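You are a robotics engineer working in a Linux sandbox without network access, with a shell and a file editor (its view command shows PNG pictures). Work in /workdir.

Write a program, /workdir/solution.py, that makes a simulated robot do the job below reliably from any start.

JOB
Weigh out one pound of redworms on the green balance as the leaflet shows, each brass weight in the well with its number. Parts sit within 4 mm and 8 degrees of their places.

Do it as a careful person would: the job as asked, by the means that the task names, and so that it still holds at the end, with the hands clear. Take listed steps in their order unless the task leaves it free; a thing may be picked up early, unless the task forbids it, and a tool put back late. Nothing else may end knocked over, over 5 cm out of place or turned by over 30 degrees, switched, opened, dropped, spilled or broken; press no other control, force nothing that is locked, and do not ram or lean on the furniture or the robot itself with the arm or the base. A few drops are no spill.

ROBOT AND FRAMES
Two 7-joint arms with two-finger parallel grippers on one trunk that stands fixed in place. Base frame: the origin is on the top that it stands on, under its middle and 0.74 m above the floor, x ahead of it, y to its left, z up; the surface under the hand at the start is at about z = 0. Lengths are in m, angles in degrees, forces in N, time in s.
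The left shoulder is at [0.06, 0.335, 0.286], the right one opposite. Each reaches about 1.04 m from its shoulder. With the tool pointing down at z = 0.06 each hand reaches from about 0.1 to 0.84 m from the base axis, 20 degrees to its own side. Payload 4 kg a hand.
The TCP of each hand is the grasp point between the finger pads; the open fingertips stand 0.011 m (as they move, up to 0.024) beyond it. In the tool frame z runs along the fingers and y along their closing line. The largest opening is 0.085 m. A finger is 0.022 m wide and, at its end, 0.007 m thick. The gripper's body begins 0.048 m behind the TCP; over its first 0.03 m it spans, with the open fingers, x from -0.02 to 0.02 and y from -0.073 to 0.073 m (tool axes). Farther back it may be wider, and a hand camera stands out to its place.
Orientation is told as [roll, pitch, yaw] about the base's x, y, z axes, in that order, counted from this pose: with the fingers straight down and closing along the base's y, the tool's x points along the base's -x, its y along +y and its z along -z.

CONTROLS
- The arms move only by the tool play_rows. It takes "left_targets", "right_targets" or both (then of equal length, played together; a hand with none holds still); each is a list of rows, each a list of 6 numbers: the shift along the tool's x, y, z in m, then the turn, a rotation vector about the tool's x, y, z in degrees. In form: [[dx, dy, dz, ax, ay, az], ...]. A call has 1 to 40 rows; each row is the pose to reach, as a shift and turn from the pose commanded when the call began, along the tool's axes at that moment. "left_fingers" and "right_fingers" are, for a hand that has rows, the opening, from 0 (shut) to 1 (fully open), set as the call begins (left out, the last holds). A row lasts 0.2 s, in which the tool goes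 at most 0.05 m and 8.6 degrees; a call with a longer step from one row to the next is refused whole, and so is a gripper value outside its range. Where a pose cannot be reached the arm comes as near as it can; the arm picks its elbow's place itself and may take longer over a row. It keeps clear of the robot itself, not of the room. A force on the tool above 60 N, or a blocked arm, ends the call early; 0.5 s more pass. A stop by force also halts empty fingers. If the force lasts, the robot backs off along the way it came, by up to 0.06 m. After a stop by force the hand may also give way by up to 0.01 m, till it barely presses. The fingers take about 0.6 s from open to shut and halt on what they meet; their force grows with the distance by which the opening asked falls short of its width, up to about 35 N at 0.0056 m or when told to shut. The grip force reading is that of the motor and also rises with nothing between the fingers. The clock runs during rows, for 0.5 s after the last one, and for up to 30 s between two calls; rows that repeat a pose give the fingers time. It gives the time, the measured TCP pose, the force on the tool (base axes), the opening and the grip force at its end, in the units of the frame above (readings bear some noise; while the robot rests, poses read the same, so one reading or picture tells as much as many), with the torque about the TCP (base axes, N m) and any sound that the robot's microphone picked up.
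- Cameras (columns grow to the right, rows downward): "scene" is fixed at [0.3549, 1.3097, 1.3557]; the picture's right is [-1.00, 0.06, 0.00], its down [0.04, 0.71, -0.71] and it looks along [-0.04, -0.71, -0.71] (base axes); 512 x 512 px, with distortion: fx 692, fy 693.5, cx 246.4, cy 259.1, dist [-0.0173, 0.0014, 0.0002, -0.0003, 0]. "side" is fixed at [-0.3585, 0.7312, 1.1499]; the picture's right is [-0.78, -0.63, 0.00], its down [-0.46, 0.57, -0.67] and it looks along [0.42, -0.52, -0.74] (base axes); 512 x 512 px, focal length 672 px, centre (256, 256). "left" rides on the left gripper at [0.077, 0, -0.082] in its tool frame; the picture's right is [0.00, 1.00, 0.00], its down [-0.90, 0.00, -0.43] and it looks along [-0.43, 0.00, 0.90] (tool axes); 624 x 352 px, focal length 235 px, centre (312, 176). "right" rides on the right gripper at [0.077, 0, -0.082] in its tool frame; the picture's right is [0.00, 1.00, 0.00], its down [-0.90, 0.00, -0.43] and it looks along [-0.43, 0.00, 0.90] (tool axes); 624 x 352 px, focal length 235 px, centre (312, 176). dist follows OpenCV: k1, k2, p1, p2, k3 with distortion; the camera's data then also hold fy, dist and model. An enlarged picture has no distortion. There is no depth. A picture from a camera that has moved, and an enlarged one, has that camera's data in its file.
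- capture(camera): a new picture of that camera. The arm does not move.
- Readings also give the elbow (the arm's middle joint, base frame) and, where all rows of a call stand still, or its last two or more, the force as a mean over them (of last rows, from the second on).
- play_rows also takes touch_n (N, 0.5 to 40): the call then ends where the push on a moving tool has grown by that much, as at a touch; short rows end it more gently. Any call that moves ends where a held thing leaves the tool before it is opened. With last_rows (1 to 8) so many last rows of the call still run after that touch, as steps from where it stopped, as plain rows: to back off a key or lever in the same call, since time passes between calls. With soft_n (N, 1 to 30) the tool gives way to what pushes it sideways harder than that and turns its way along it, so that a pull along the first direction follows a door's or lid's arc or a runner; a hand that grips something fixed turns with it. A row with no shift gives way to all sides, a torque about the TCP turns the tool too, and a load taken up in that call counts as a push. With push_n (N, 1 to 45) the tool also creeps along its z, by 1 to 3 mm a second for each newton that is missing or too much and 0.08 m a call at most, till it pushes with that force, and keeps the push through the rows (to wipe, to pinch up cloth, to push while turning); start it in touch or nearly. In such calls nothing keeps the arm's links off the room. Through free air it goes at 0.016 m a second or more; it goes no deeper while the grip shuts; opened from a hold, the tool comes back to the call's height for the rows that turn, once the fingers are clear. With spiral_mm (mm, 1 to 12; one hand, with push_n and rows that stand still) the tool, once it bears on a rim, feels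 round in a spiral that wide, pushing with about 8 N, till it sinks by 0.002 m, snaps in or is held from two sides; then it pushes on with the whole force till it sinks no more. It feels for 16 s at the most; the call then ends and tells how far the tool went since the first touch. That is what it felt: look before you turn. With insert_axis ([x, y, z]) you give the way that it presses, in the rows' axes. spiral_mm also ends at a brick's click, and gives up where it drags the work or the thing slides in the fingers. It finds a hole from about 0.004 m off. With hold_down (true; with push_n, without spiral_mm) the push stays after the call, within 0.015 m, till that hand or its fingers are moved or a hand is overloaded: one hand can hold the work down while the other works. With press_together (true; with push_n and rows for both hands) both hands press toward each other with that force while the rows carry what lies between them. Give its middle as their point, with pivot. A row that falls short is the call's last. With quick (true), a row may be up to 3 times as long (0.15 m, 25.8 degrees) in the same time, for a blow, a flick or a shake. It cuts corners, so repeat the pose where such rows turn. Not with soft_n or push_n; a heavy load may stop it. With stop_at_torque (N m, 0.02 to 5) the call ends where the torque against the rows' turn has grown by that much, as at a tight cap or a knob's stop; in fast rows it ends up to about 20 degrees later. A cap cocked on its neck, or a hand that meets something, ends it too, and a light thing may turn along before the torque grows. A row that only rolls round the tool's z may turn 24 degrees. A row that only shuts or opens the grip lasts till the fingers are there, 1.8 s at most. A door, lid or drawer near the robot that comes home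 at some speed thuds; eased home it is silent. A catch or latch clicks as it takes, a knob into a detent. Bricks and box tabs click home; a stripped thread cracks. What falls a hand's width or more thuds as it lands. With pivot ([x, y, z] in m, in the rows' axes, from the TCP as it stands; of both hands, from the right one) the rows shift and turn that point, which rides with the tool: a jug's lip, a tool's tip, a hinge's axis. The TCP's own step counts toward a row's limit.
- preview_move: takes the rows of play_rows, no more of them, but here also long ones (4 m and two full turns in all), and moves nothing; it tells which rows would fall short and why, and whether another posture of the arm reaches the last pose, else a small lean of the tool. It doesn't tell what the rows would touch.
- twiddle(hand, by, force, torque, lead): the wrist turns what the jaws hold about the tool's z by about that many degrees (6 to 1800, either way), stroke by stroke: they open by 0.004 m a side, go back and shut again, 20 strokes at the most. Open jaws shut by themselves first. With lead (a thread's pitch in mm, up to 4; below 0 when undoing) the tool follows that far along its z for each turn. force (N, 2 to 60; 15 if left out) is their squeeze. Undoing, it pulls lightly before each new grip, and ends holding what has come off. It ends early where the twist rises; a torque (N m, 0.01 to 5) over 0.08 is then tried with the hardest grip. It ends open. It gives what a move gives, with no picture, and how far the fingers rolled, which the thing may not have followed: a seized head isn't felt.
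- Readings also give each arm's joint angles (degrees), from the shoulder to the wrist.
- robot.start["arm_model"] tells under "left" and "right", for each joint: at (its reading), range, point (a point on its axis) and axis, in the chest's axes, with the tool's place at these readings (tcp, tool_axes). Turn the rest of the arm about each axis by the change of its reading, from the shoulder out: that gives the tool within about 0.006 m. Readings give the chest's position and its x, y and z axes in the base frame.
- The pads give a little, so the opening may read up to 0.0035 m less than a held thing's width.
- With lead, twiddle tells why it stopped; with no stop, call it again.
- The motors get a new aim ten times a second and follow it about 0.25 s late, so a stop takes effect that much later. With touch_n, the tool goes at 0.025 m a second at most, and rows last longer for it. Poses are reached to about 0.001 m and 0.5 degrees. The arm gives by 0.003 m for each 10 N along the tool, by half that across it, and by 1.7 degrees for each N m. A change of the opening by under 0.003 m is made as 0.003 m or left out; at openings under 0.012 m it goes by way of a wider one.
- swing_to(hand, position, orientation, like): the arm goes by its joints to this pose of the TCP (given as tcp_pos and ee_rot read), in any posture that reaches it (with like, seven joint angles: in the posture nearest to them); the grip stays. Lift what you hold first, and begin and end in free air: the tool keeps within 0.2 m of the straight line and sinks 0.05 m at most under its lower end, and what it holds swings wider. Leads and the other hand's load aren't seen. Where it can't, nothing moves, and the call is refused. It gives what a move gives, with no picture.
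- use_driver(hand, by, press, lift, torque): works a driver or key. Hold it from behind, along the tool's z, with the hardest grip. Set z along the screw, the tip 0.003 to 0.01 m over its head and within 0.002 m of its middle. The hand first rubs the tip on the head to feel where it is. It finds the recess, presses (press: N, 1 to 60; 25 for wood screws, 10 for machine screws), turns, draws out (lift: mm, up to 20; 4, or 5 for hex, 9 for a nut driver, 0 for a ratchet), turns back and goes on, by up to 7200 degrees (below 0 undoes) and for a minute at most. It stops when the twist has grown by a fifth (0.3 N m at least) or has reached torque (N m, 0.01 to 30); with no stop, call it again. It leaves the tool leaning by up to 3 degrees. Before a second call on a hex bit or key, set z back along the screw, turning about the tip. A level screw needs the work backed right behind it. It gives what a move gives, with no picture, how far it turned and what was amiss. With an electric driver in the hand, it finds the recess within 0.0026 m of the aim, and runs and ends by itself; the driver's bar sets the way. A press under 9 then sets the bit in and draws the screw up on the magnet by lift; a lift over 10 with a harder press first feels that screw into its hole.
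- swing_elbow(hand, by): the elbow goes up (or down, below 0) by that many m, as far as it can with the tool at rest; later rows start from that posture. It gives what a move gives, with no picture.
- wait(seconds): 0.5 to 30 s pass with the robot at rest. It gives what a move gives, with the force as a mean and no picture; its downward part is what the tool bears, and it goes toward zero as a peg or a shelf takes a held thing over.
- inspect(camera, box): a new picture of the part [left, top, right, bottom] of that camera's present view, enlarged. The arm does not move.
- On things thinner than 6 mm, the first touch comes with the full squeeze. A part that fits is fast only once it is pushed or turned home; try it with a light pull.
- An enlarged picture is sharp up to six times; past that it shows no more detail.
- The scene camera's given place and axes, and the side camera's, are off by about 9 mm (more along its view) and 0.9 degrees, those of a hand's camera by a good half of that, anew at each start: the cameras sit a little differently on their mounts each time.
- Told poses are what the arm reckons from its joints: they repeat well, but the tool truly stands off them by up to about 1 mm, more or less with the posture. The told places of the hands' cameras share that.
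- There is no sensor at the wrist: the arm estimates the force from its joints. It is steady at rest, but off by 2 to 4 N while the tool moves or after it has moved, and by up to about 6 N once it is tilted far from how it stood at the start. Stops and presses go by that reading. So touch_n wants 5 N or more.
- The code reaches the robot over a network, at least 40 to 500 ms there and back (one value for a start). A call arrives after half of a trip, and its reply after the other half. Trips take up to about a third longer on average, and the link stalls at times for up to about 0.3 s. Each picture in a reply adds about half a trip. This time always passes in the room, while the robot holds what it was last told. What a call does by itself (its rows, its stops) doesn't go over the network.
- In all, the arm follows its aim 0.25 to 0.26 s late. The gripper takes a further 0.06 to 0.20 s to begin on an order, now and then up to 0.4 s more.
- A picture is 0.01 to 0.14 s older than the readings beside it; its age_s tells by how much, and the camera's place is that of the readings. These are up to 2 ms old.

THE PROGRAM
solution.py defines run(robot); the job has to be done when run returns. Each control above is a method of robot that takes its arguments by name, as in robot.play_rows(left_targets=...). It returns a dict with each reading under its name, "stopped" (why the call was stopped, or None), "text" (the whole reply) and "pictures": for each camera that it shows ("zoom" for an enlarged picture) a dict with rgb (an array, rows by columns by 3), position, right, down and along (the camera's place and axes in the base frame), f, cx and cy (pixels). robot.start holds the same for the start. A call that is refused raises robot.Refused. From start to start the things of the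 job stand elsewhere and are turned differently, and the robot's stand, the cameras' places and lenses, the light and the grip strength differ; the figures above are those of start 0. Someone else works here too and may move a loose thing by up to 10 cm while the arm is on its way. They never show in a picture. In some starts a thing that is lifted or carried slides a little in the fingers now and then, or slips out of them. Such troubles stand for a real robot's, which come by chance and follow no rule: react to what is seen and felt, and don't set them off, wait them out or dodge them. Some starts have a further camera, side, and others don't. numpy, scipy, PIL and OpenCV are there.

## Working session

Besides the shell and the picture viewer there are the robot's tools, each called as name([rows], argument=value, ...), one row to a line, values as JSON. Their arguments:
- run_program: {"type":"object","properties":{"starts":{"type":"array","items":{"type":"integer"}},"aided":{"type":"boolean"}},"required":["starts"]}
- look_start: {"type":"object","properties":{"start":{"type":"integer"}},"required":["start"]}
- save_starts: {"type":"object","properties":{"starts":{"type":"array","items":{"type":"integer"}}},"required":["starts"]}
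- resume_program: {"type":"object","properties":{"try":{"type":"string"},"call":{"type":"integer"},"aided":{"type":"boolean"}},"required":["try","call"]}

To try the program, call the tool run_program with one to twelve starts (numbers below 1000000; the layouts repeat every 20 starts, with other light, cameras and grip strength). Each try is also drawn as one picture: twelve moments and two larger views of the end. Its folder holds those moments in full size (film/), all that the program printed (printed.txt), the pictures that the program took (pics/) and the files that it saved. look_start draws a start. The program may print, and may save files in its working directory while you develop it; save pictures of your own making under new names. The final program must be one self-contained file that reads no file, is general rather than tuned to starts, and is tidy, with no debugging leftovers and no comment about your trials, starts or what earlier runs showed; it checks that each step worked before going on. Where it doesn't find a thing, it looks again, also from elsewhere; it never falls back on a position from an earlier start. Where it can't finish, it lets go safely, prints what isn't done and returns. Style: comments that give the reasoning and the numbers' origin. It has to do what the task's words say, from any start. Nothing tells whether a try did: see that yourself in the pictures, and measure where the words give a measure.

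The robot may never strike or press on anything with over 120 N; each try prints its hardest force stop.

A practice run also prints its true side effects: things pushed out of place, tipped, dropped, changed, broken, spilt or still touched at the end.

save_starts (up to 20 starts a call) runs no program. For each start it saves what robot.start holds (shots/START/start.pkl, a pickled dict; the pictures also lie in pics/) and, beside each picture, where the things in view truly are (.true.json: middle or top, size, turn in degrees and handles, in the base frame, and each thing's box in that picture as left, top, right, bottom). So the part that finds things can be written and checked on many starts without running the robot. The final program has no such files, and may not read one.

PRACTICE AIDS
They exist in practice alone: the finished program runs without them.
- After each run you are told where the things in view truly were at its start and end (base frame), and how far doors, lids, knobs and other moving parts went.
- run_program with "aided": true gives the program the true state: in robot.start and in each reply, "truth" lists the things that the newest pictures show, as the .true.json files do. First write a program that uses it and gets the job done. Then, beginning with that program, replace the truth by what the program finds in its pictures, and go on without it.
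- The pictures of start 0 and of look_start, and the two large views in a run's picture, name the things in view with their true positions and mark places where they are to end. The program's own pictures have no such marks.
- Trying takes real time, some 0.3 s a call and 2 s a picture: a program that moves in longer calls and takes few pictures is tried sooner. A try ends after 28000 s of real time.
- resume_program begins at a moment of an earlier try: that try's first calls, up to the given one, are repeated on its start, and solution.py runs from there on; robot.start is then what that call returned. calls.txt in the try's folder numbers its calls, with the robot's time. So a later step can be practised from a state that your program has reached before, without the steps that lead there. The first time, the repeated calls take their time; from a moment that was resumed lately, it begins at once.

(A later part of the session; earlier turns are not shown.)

View /workdir/v/scene_a.png

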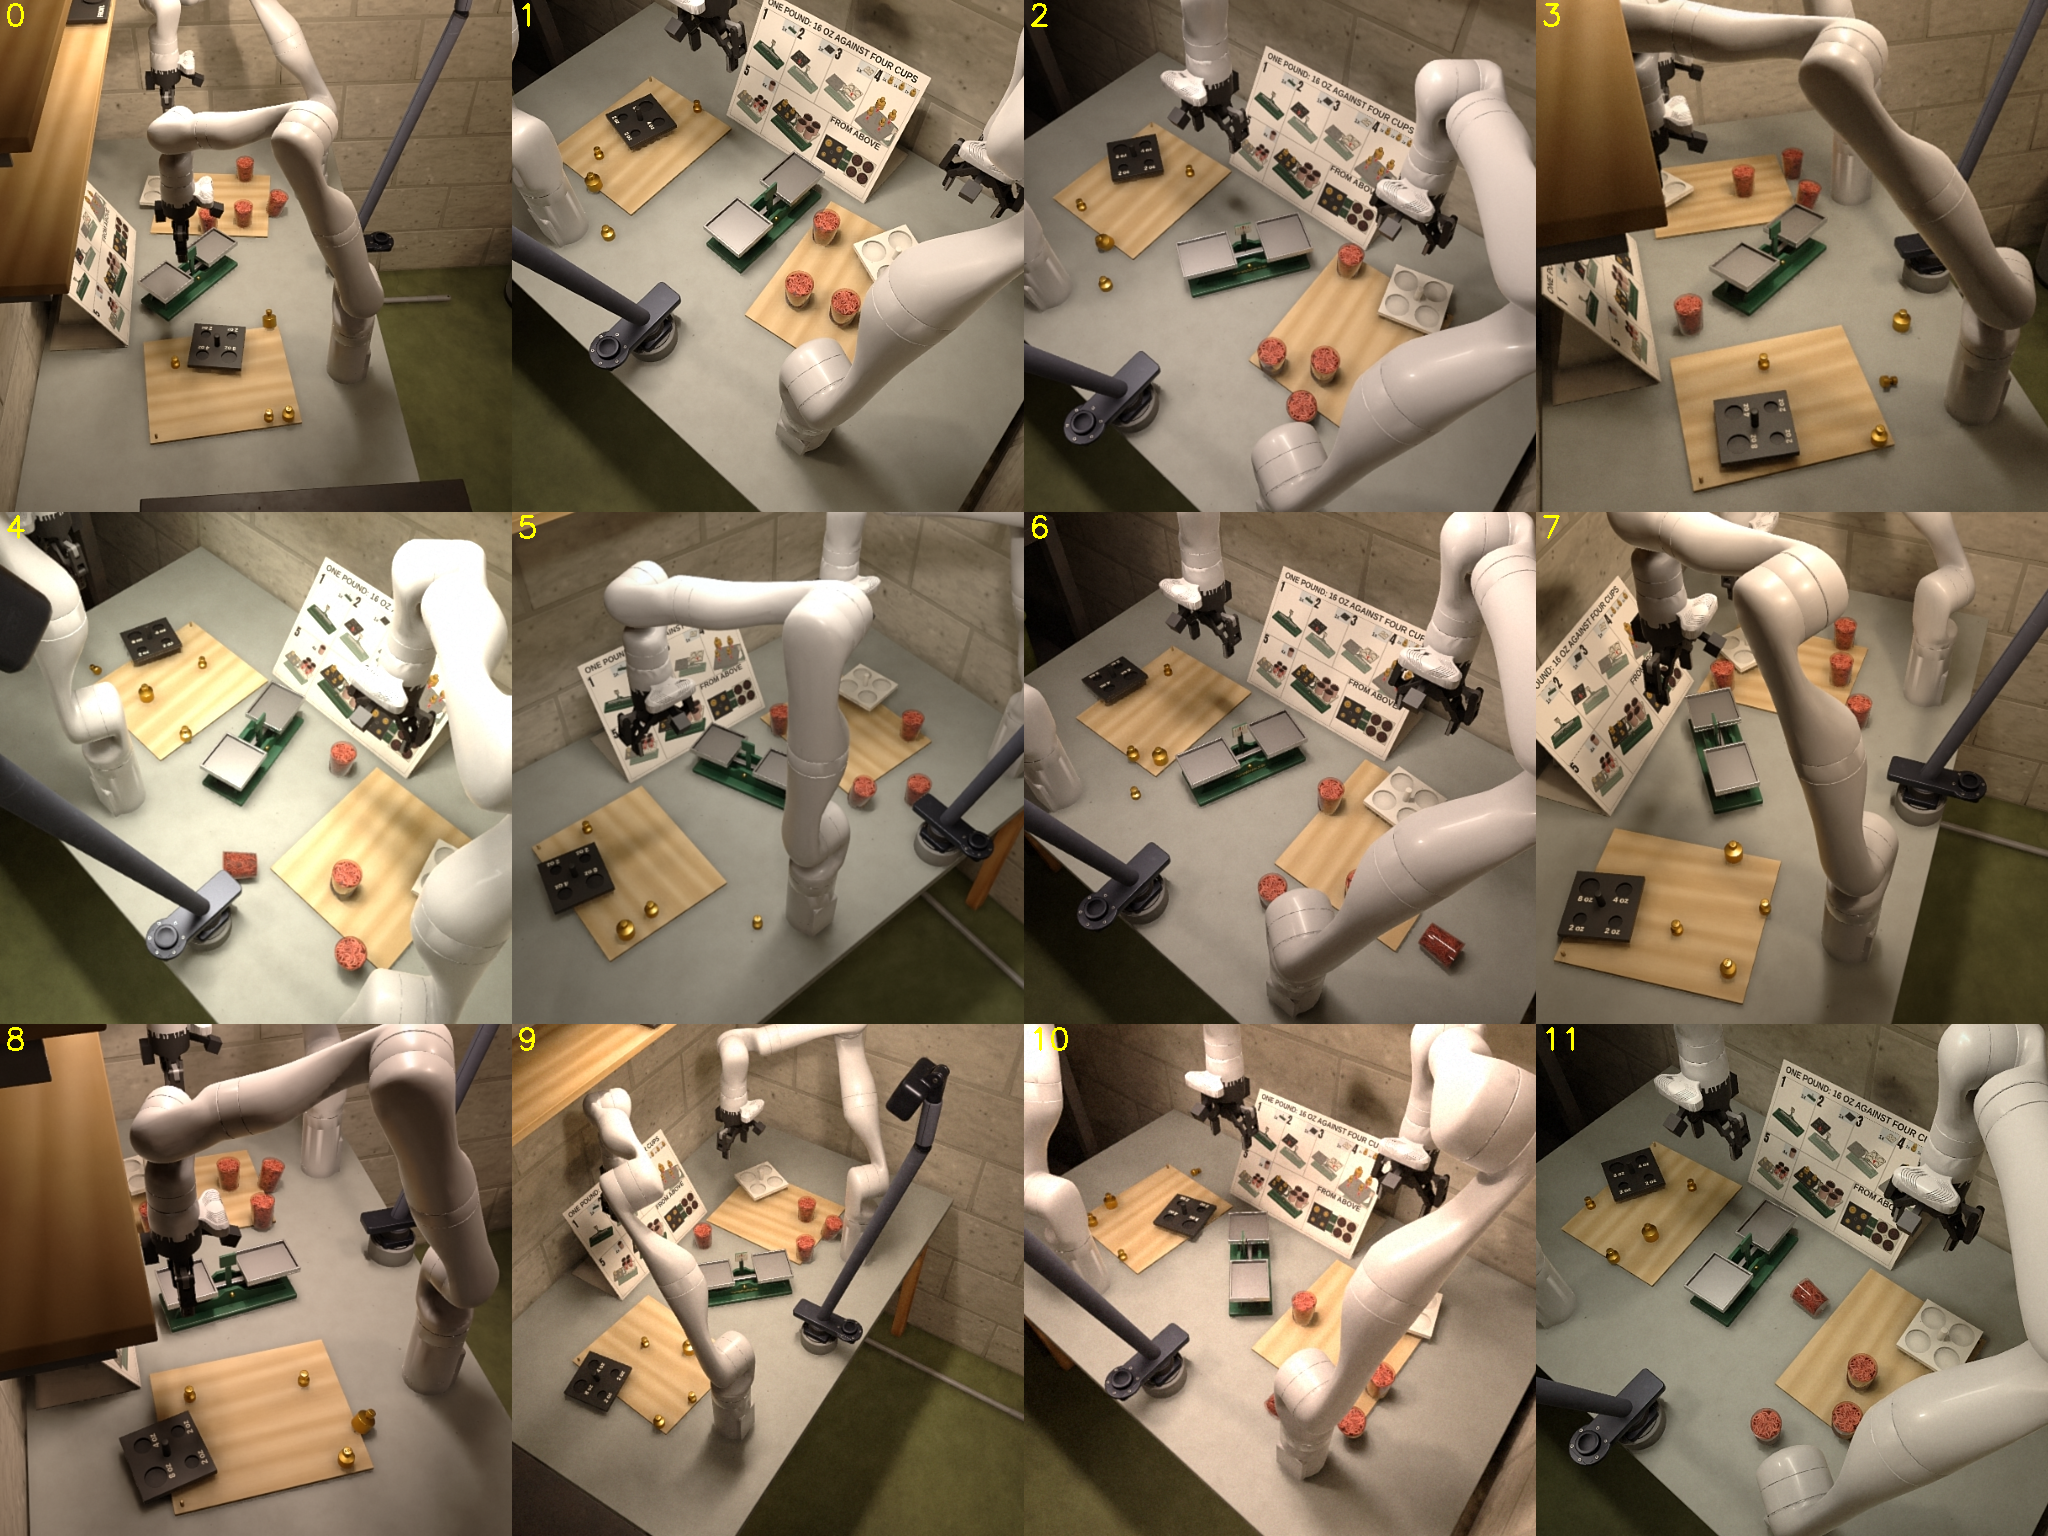

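View /workdir/v/side_a.png

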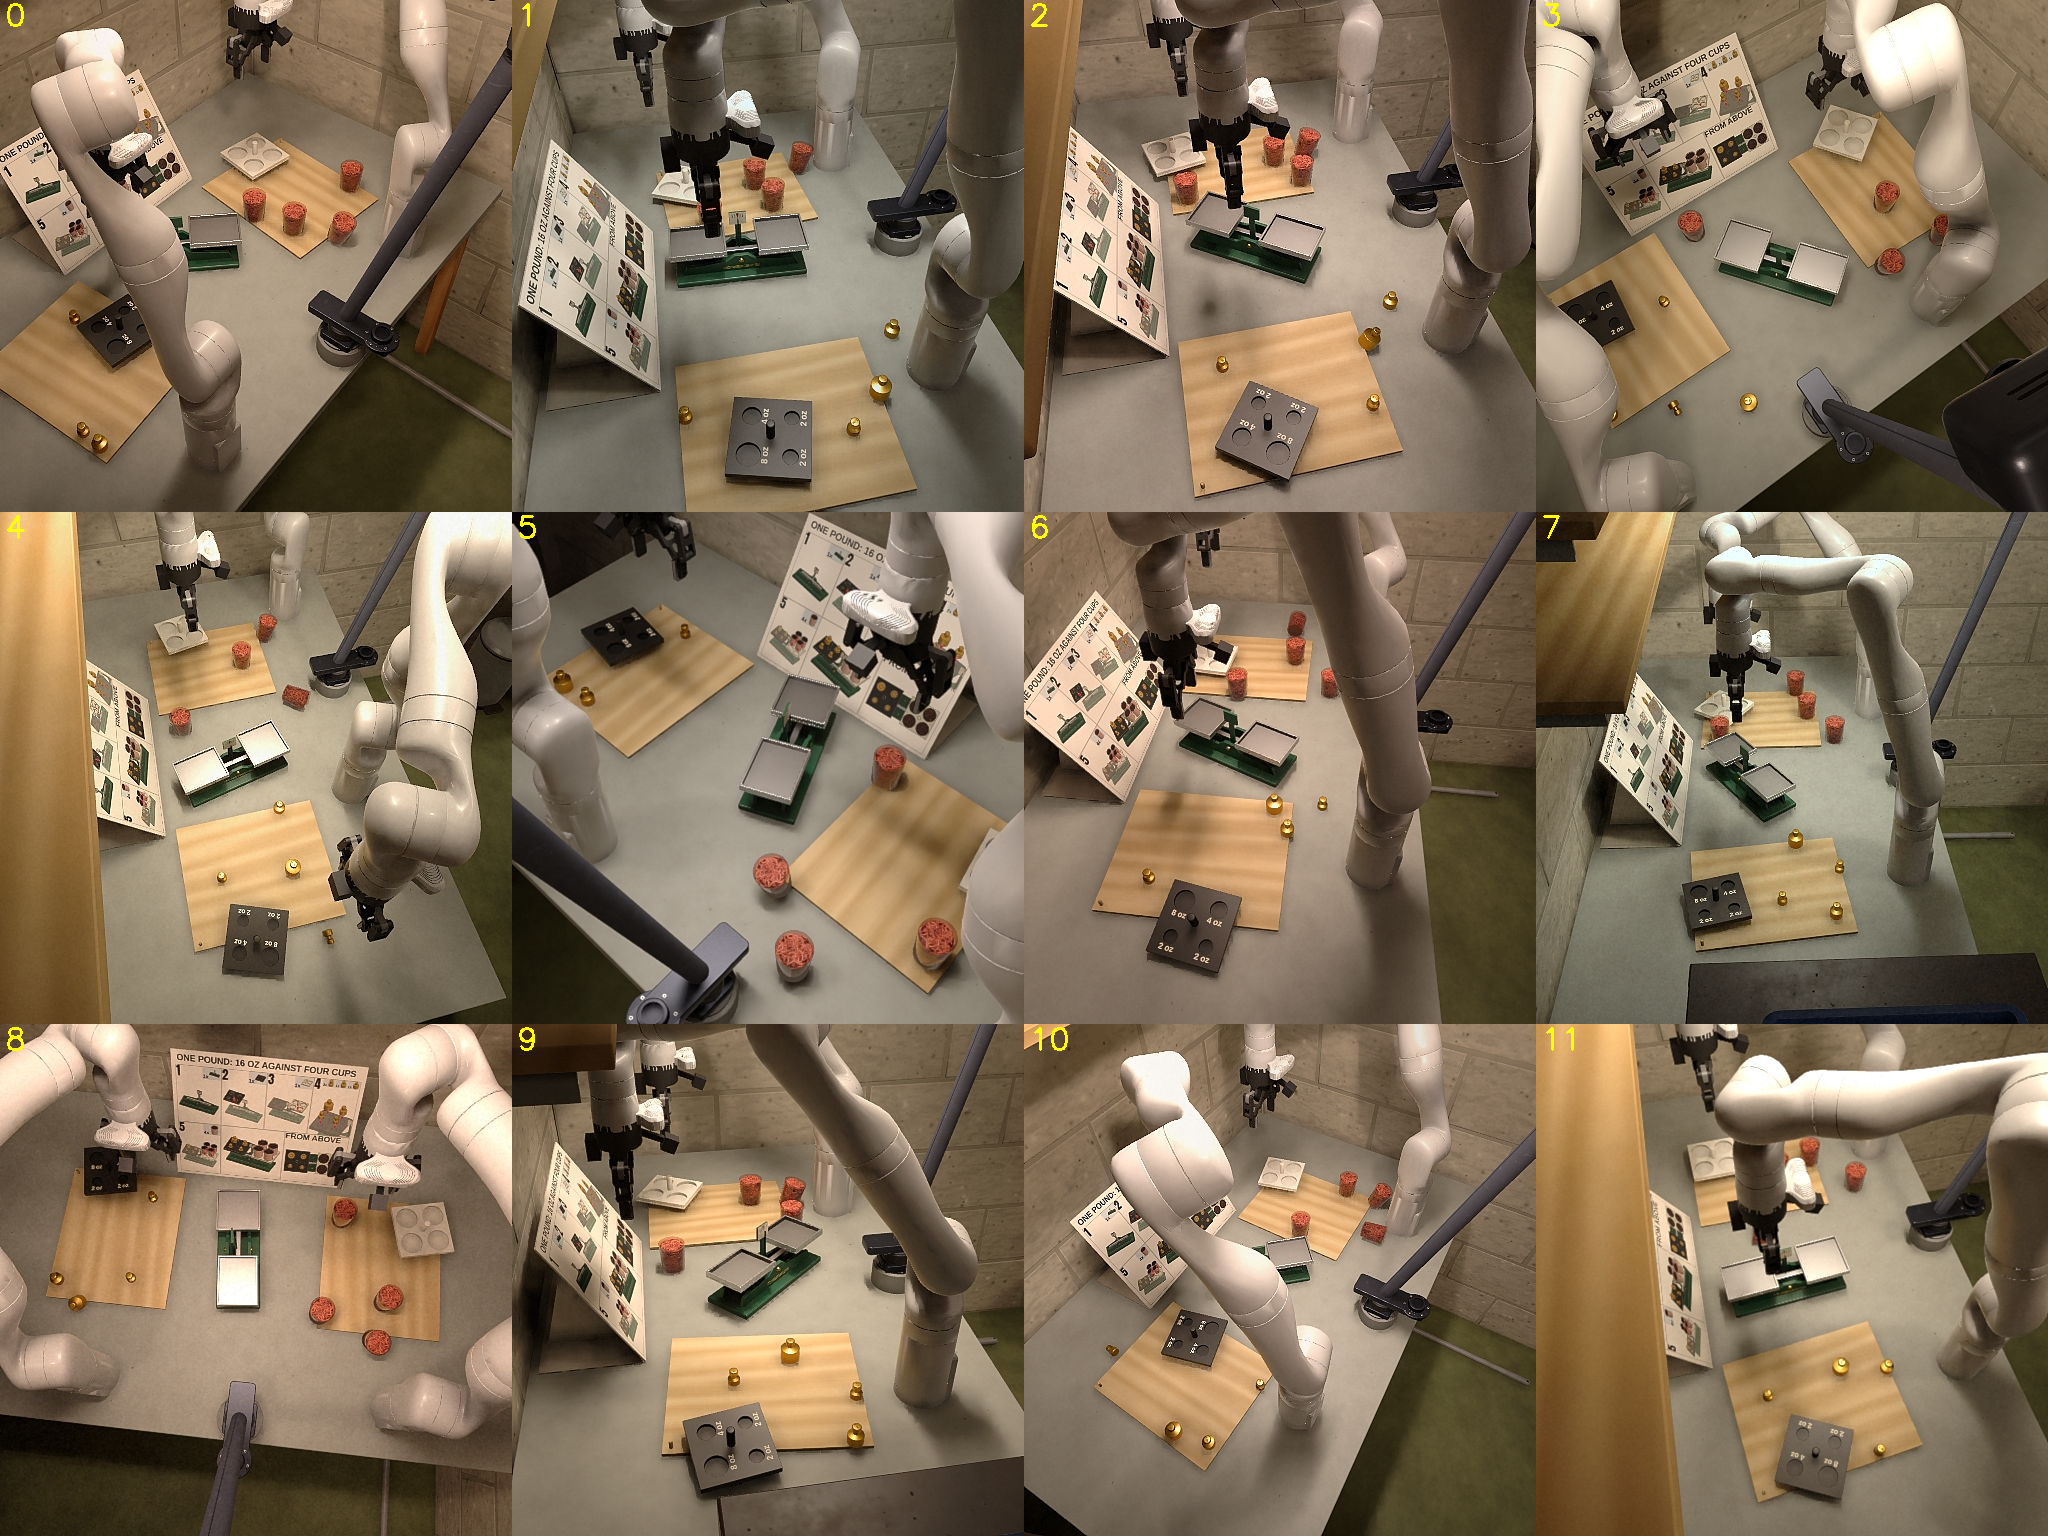

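```bash
cd /workdir; cat > solution.py <<'E'
import numpy as np, cv2
def run(robot):
    def z(cam, box, name):
        r = robot.inspect(camera=cam, box=box)
        p = r['pictures']['zoom']
        print(name, p['rgb'].shape, {k:v for k,v in p.items() if k!='rgb'})
        cv2.imwrite(name+'.png', p['rgb'][:,:,::-1])
    r = robot.play_rows(right_targets=[[0,-0.03*i,0,0,0,0] for i in range(1,6)], left_targets=[[0,0.03*i,0,0,0,0] for i in range(1,6)])
    print(r['text']); print(r.keys(), r['pictures'].keys())
    z('side',[165,15,375,170],'all')
    z('side',[168,35,272,105],'a')
    z('side',[268,40,372,115],'b')
    z('side',[168,95,272,165],'c')
    z('side',[268,100,372,170],'d')
    z('side',[190,160,290,295],'bal')
    z('side',[60,110,170,190],'plate')
    z('side',[370,165,470,245],'holder')
E
```

```text
(no output)
```

run_program(starts=[8], aided=true)

```text
start 8: the program ran to its end; ended at 3 s after 9 calls; force stops 0; side effects: none; picture: runs/002_start8/film.png
truly, at the start (base frame, m): green counter balance middle [0.379, 0.049, 0.069], turned 6.0 degrees; black weight plate middle [0.559, 0.393, 0.04], turned -78.0 degrees; white cup holder middle [0.484, -0.385, 0.041], turned 102.0 degrees; eight ounce weight middle [0.212, 0.407, 0.027], turned 129.0 degrees; four ounce weight middle [0.268, 0.467, 0.027], turned -171.0 degrees; two ounce weight middle [0.29, 0.295, 0.024], turned -23.0 degrees; two ounce weight middle [0.5, 0.278, 0.024], turned -40.0 degrees; redworm portion middle [0.497, -0.191, 0.041], turned 47.0 degrees; redworm portion middle [0.252, -0.155, 0.041], turned -147.0 degrees; redworm portion middle [0.2, -0.282, 0.037], turned -127.0 degrees; redworm portion middle [0.297, -0.304, 0.041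], turned 53.0 degrees; right pan carrier middle [0.464, 0.058, 0.072], turned to 0.0 degrees (shut -5.0, open 5.0); weights board middle [0.395, 0.347, 0.012], turned -90.0 degrees; balance beam middle [0.379, 0.049, 0.046], turned to -0.0 degrees (shut -2.0, open 2.0); left pan carrier middle [0.294, 0.04, 0.072], turned to 0.0 degrees (shut -5.0, open 5.0); leaflet middle [0.68, 0.02, 0.133], turned -90.0 degrees
truly, at the end (base frame, m): green counter balance middle [0.379, 0.049, 0.069], turned 6.0 degrees; black weight plate middle [0.559, 0.393, 0.04], turned -78.0 degrees; white cup holder middle [0.484, -0.385, 0.041], turned 102.0 degrees; eight ounce weight middle [0.212, 0.407, 0.027], turned 129.0 degrees; four ounce weight middle [0.268, 0.467, 0.027], turned -171.0 degrees; two ounce weight middle [0.29, 0.295, 0.024], turned -23.0 degrees; two ounce weight middle [0.5, 0.278, 0.024], turned -40.0 degrees; redworm portion middle [0.497, -0.191, 0.041], turned 47.0 degrees; redworm portion middle [0.252, -0.155, 0.041], turned -147.0 degrees; redworm portion middle [0.2, -0.282, 0.037], turned -127.0 degrees; redworm portion middle [0.297, -0.304, 0.041], turned 53.0 degrees; weights board middle [0.395, 0.347, 0.012], turned -90.0 degrees; portions board middle [0.39, -0.295, 0.012], turned -90.0 degrees; right pan carrier middle [0.464, 0.058, 0.072], turned to 0.0 degrees (shut -5.0, open 5.0); balance beam middle [0.379, 0.049, 0.046], turned to -0.0 degrees (shut -2.0, open 2.0); left pan carrier middle [0.294, 0.04, 0.072], turned to 0.0 degrees (shut -5.0, open 5.0)
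truly, parts that move: right pan carrier turns from -5 (shut) to 5 (open) degrees: 0 at the start, 0 to 0 on the way, 0 at the end; balance beam turns from -2 (shut) to 2 (open) degrees: -0 at the start, -0 to -0 on the way, -0 at the end; left pan carrier turns from -5 (shut) to 5 (open) degrees: 0 at the start, 0 to 0 on the way, 0 at the end
, 'left_tcp_pos', 'left_ee_rot', 'left_contact_force', 'left_moment', 'left_width', 'left_grasp_force', 'left_joint angles', 'left_elbow', 'right_tcp_pos', 'right_ee_rot', 'right_contact_force', 'right_moment', 'right_width', 'right_grasp_force', 'right_joint angles', 'right_elbow', "left joints allow a turn about the tool's z of", "right joints allow a turn about the tool's z of", 'chest position', 'chest axes', 'truth', 'pictures']) dict_keys([])
all (512, 512, 3) {'position': array([ 0.01  , -0.0257,  1.1275]), 'right': array([ 0.1075, -0.9942,  0.    ]), 'down': array([-0.9566, -0.1034, -0.2725]), 'along': array([ 0.2709,  0.0293, -0.9622]), 'f': 1180.0, 'cx': 221.9, 'cy': 624.2, 'age_s': 0.031}
a (512, 512, 3) {'position': array([ 0.01  , -0.0257,  1.1275]), 'right': array([ 0.1075, -0.9942,  0.    ]), 'down': array([-0.9566, -0.1034, -0.2725]), 'along': array([ 0.2709,  0.0293, -0.9622]), 'f': 2382.6, 'cx': 433.2, 'cy': 1171.7, 'age_s': 0.044}
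b (512, 512, 3) {'position': array([ 0.01  , -0.0257,  1.1275]), 'right': array([ 0.1075, -0.9942,  0.    ]), 'down': array([-0.9566, -0.1034, -0.2725]), 'along': array([ 0.2709,  0.0293, -0.9622]), 'f': 2382.6, 'cx': -59.1, 'cy': 1134.8, 'age_s': 0.033}
c (512, 512, 3) {'position': array([ 0.01  , -0.0257,  1.1275]), 'right': array([ 0.1075, -0.9942,  0.    ]), 'down': array([-0.9566, -0.1034, -0.2725]), 'along': array([ 0.2709,  0.0293, -0.9622]), 'f': 2382.6, 'cx': 433.2, 'cy': 876.3, 'age_s': 0.046}
d (512, 512, 3) {'position': array([ 0.01  , -0.0257,  1.1275]), 'right': array([ 0.1075, -0.9942,  0.    ]), 'down': array([-0.9566, -0.1034, -0.2725]), 'along': array([ 0.2709,  0.0293, -0.9622]), 'f': 2382.6, 'cx': -59.1, 'cy': 851.7, 'age_s': 0.025}
bal (512, 512, 3) {'position': array([ 0.01  , -0.0257,  1.1275]), 'right': array([ 0.1075, -0.9942,  0.    ]), 'down': array([-0.9566, -0.1034, -0.2725]), 'along': array([ 0.2709,  0.0293, -0.9622]), 'f': 1835.5, 'cx': 316.7, 'cy': 364.1, 'age_s': 0.048}
plate (512, 512, 3) {'position': array([ 0.01  , -0.0257,  1.1275]), 'right': array([ 0.1075, -0.9942,  0.    ]), 'down': array([-0.9566, -0.1034, -0.2725]), 'along': array([ 0.2709,  0.0293, -0.9622]), 'f': 2252.7, 'cx': 912.3, 'cy': 749.4, 'age_s': 0.037}
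holder (512, 512, 3) {'position': array([ 0.01  , -0.0257,  1.1275]), 'right': array([ 0.1075, -0.9942,  0.    ]), 'down': array([-0.9566, -0.1034, -0.2725]), 'along': array([ 0.2709,  0.0293, -0.9622]), 'f': 2477.9, 'cx': -583.7, 'cy': 517.1, 'age_s': 0.04}
```

```bash
cd /workdir/runs/002_start8; ls . pics film; cat printed.txt | head -40; cat calls.txt; python3 -c "
import cv2,numpy as np
r=lambda n: cv2.resize(cv2.imread(n+'.png'),None,fx=1.5,fy=1.5,interpolation=cv2.INTER_CUBIC)
cv2.imwrite('/workdir/v/leaf.png',np.vstack([np.hstack([r('a'),r('b')]),np.hstack([r('c'),r('d')])]))
cv2.imwrite('/workdir/v/parts.png',np.hstack([r('bal'),r('plate'),r('holder')]))
"
```

```text
.:
a.png
all.png
b.png
bal.png
c.png
calls.txt
d.png
film
film.png
holder.png
pics
plate.png
printed.txt
solution.py

film:
00_0s.png
01_0s.png
02_0s.png
03_0s.png
04_0s.png
05_0s.png
06_3s.png
07_3s.png
08_3s.png
09_3s.png
10_3s.png
11_3s.png

pics:
000_left.json
000_left.png
000_right.json
000_right.png
000_scene.json
000_scene.png
000_side.json
000_side.png
002_zoom.json
002_zoom.png
003_zoom.json
003_zoom.png
004_zoom.json
004_zoom.png
005_zoom.json
005_zoom.png
006_zoom.json
006_zoom.png
007_zoom.json
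007_zoom.png
008_zoom.json
008_zoom.png
009_zoom.json
009_zoom.png
time: 1.6
left_tcp_pos: [0.4886, 0.389, 0.2556]
left_ee_rot: [-0.1, -0.1, -0.3]
left_contact_force: [0.5, -1.2, -0.7]
left_moment: [0.29, 0.13, -0.12]
left_width: 0.0851
left_grasp_force: 0.1
left_joint angles: [-31.4, 23.1, -33.4, 91.6, 13.3, 69.2, 175.7]
left_elbow: [0.1949, 0.4199, 0.6739]
right_tcp_pos: [0.4228, -0.3316, 0.3453]
right_ee_rot: [0.2, -0.1, 0.1]
right_contact_force: [0.2, 1.0, 0.7]
right_moment: [-0.15, 0.15, 0.04]
right_width: 0.0851
right_grasp_force: 0.0
right_joint angles: [-34.4, 10.3, -40.7, 90.8, 6.6, 81.4, 173.4]
right_elbow: [0.115, -0.376, 0.701]
left joints allow a turn about the tool's z of: [50.0, -360.0]
right joints allow a turn about the tool's z of: [350.0, 0.0]
chest position: [0.0001, -0.0, 0.2858]
chest axes: [[1.0, 0.0, 0.0], [0.0, 1.0, 0.0], [0.0, 0.0, 1.0]]
dict_keys(['stopped', 'text', 'time', 'left_tcp_pos', 'left_ee_rot', 'left_contact_force', 'left_moment', 'left_width', 'left_grasp_force', 'left_joint angles', 'left_elbow', 'right_tcp_pos', 'right_ee_rot', 'right_contact_force', 'right_moment', 'right_width', 'right_grasp_force', 'right_joint angles', 'right_elbow', "left joints allow a turn about the tool's z of", "right joints allow a turn about the tool's z of", 'chest position', 'chest axes', 'truth', 'pictures']) dict_keys([])
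all (512, 512, 3) {'position': array([ 0.01  , -0.0257,  1.1275]), 'right': array([ 0.1075, -0.9942,  0.    ]), 'down': array([-0.9566, -0.1034, -0.2725]), 'along': array([ 0.2709,  0.0293, -0.9622]), 'f': 1180.0, 'cx': 221.9, 'cy': 624.2, 'age_s': 0.031}
a (512, 512, 3) {'position': array([ 0.01  , -0.0257,  1.1275]), 'right': array([ 0.1075, -0.9942,  0.    ]), 'down': array([-0.9566, -0.1034, -0.2725]), 'along': array([ 0.2709,  0.0293, -0.9622]), 'f': 2382.6, 'cx': 433.2, 'cy': 1171.7, 'age_s': 0.044}
b (512, 512, 3) {'position': array([ 0.01  , -0.0257,  1.1275]), 'right': array([ 0.1075, -0.9942,  0.    ]), 'down': array([-0.9566, -0.1034, -0.2725]), 'along': array([ 0.2709,  0.0293, -0.9622]), 'f': 2382.6, 'cx': -59.1, 'cy': 1134.8, 'age_s': 0.033}
c (512, 512, 3) {'position': array([ 0.01  , -0.0257,  1.1275]), 'right': array([ 0.1075, -0.9942,  0.    ]), 'down': array([-0.9566, -0.1034, -0.2725]), 'along': array([ 0.2709,  0.0293, -0.9622]), 'f': 2382.6, 'cx': 433.2, 'cy': 876.3, 'age_s': 0.046}
d (512, 512, 3) {'position': array([ 0.01  , -0.0257,  1.1275]), 'right': array([ 0.1075, -0.9942,  0.    ]), 'down': array([-0.9566, -0.1034, -0.2725]), 'along': array([ 0.2709,  0.0293, -0.9622]), 'f': 2382.6, 'cx': -59.1, 'cy': 851.7, 'age_s': 0.025}
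bal (512, 512, 3) {'position': array([ 0.01  , -0.0257,  1.1275]), 'right': array([ 0.1075, -0.9942,  0.    ]), 'down': array([-0.9566, -0.1034, -0.2725]), 'along': array([ 0.2709,  0.0293, -0.9622]), 'f': 1835.5, 'cx': 316.7, 'cy': 364.1, 'age_s': 0.048}
plate (512, 512, 3) {'position': array([ 0.01  , -0.0257,  1.1275]), 'right': array([ 0.1075, -0.9942,  0.    ]), 'down': array([-0.9566, -0.1034, -0.2725]), 'along': array([ 0.2709,  0.0293, -0.9622]), 'f': 2252.7, 'cx': 912.3, 'cy': 749.4, 'age_s': 0.037}
holder (512, 512, 3) {'position': array([ 0.01  , -0.0257,  1.1275]), 'right': array([ 0.1075, -0.9942,  0.    ]), 'down': array([-0.9566, -0.1034, -0.2725]), 'along': array([ 0.2709,  0.0293, -0.9622]), 'f': 2477.9, 'cx': -583.7, 'cy': 517.1, 'age_s': 0.04}
1 1.6 s play_rows
2 1.7 s inspect
3 1.9 s inspect
4 2.1 s inspect
5 2.3 s inspect
6 2.5 s inspect
7 2.6 s inspect
8 2.8 s inspect
9 3.0 s inspect
```

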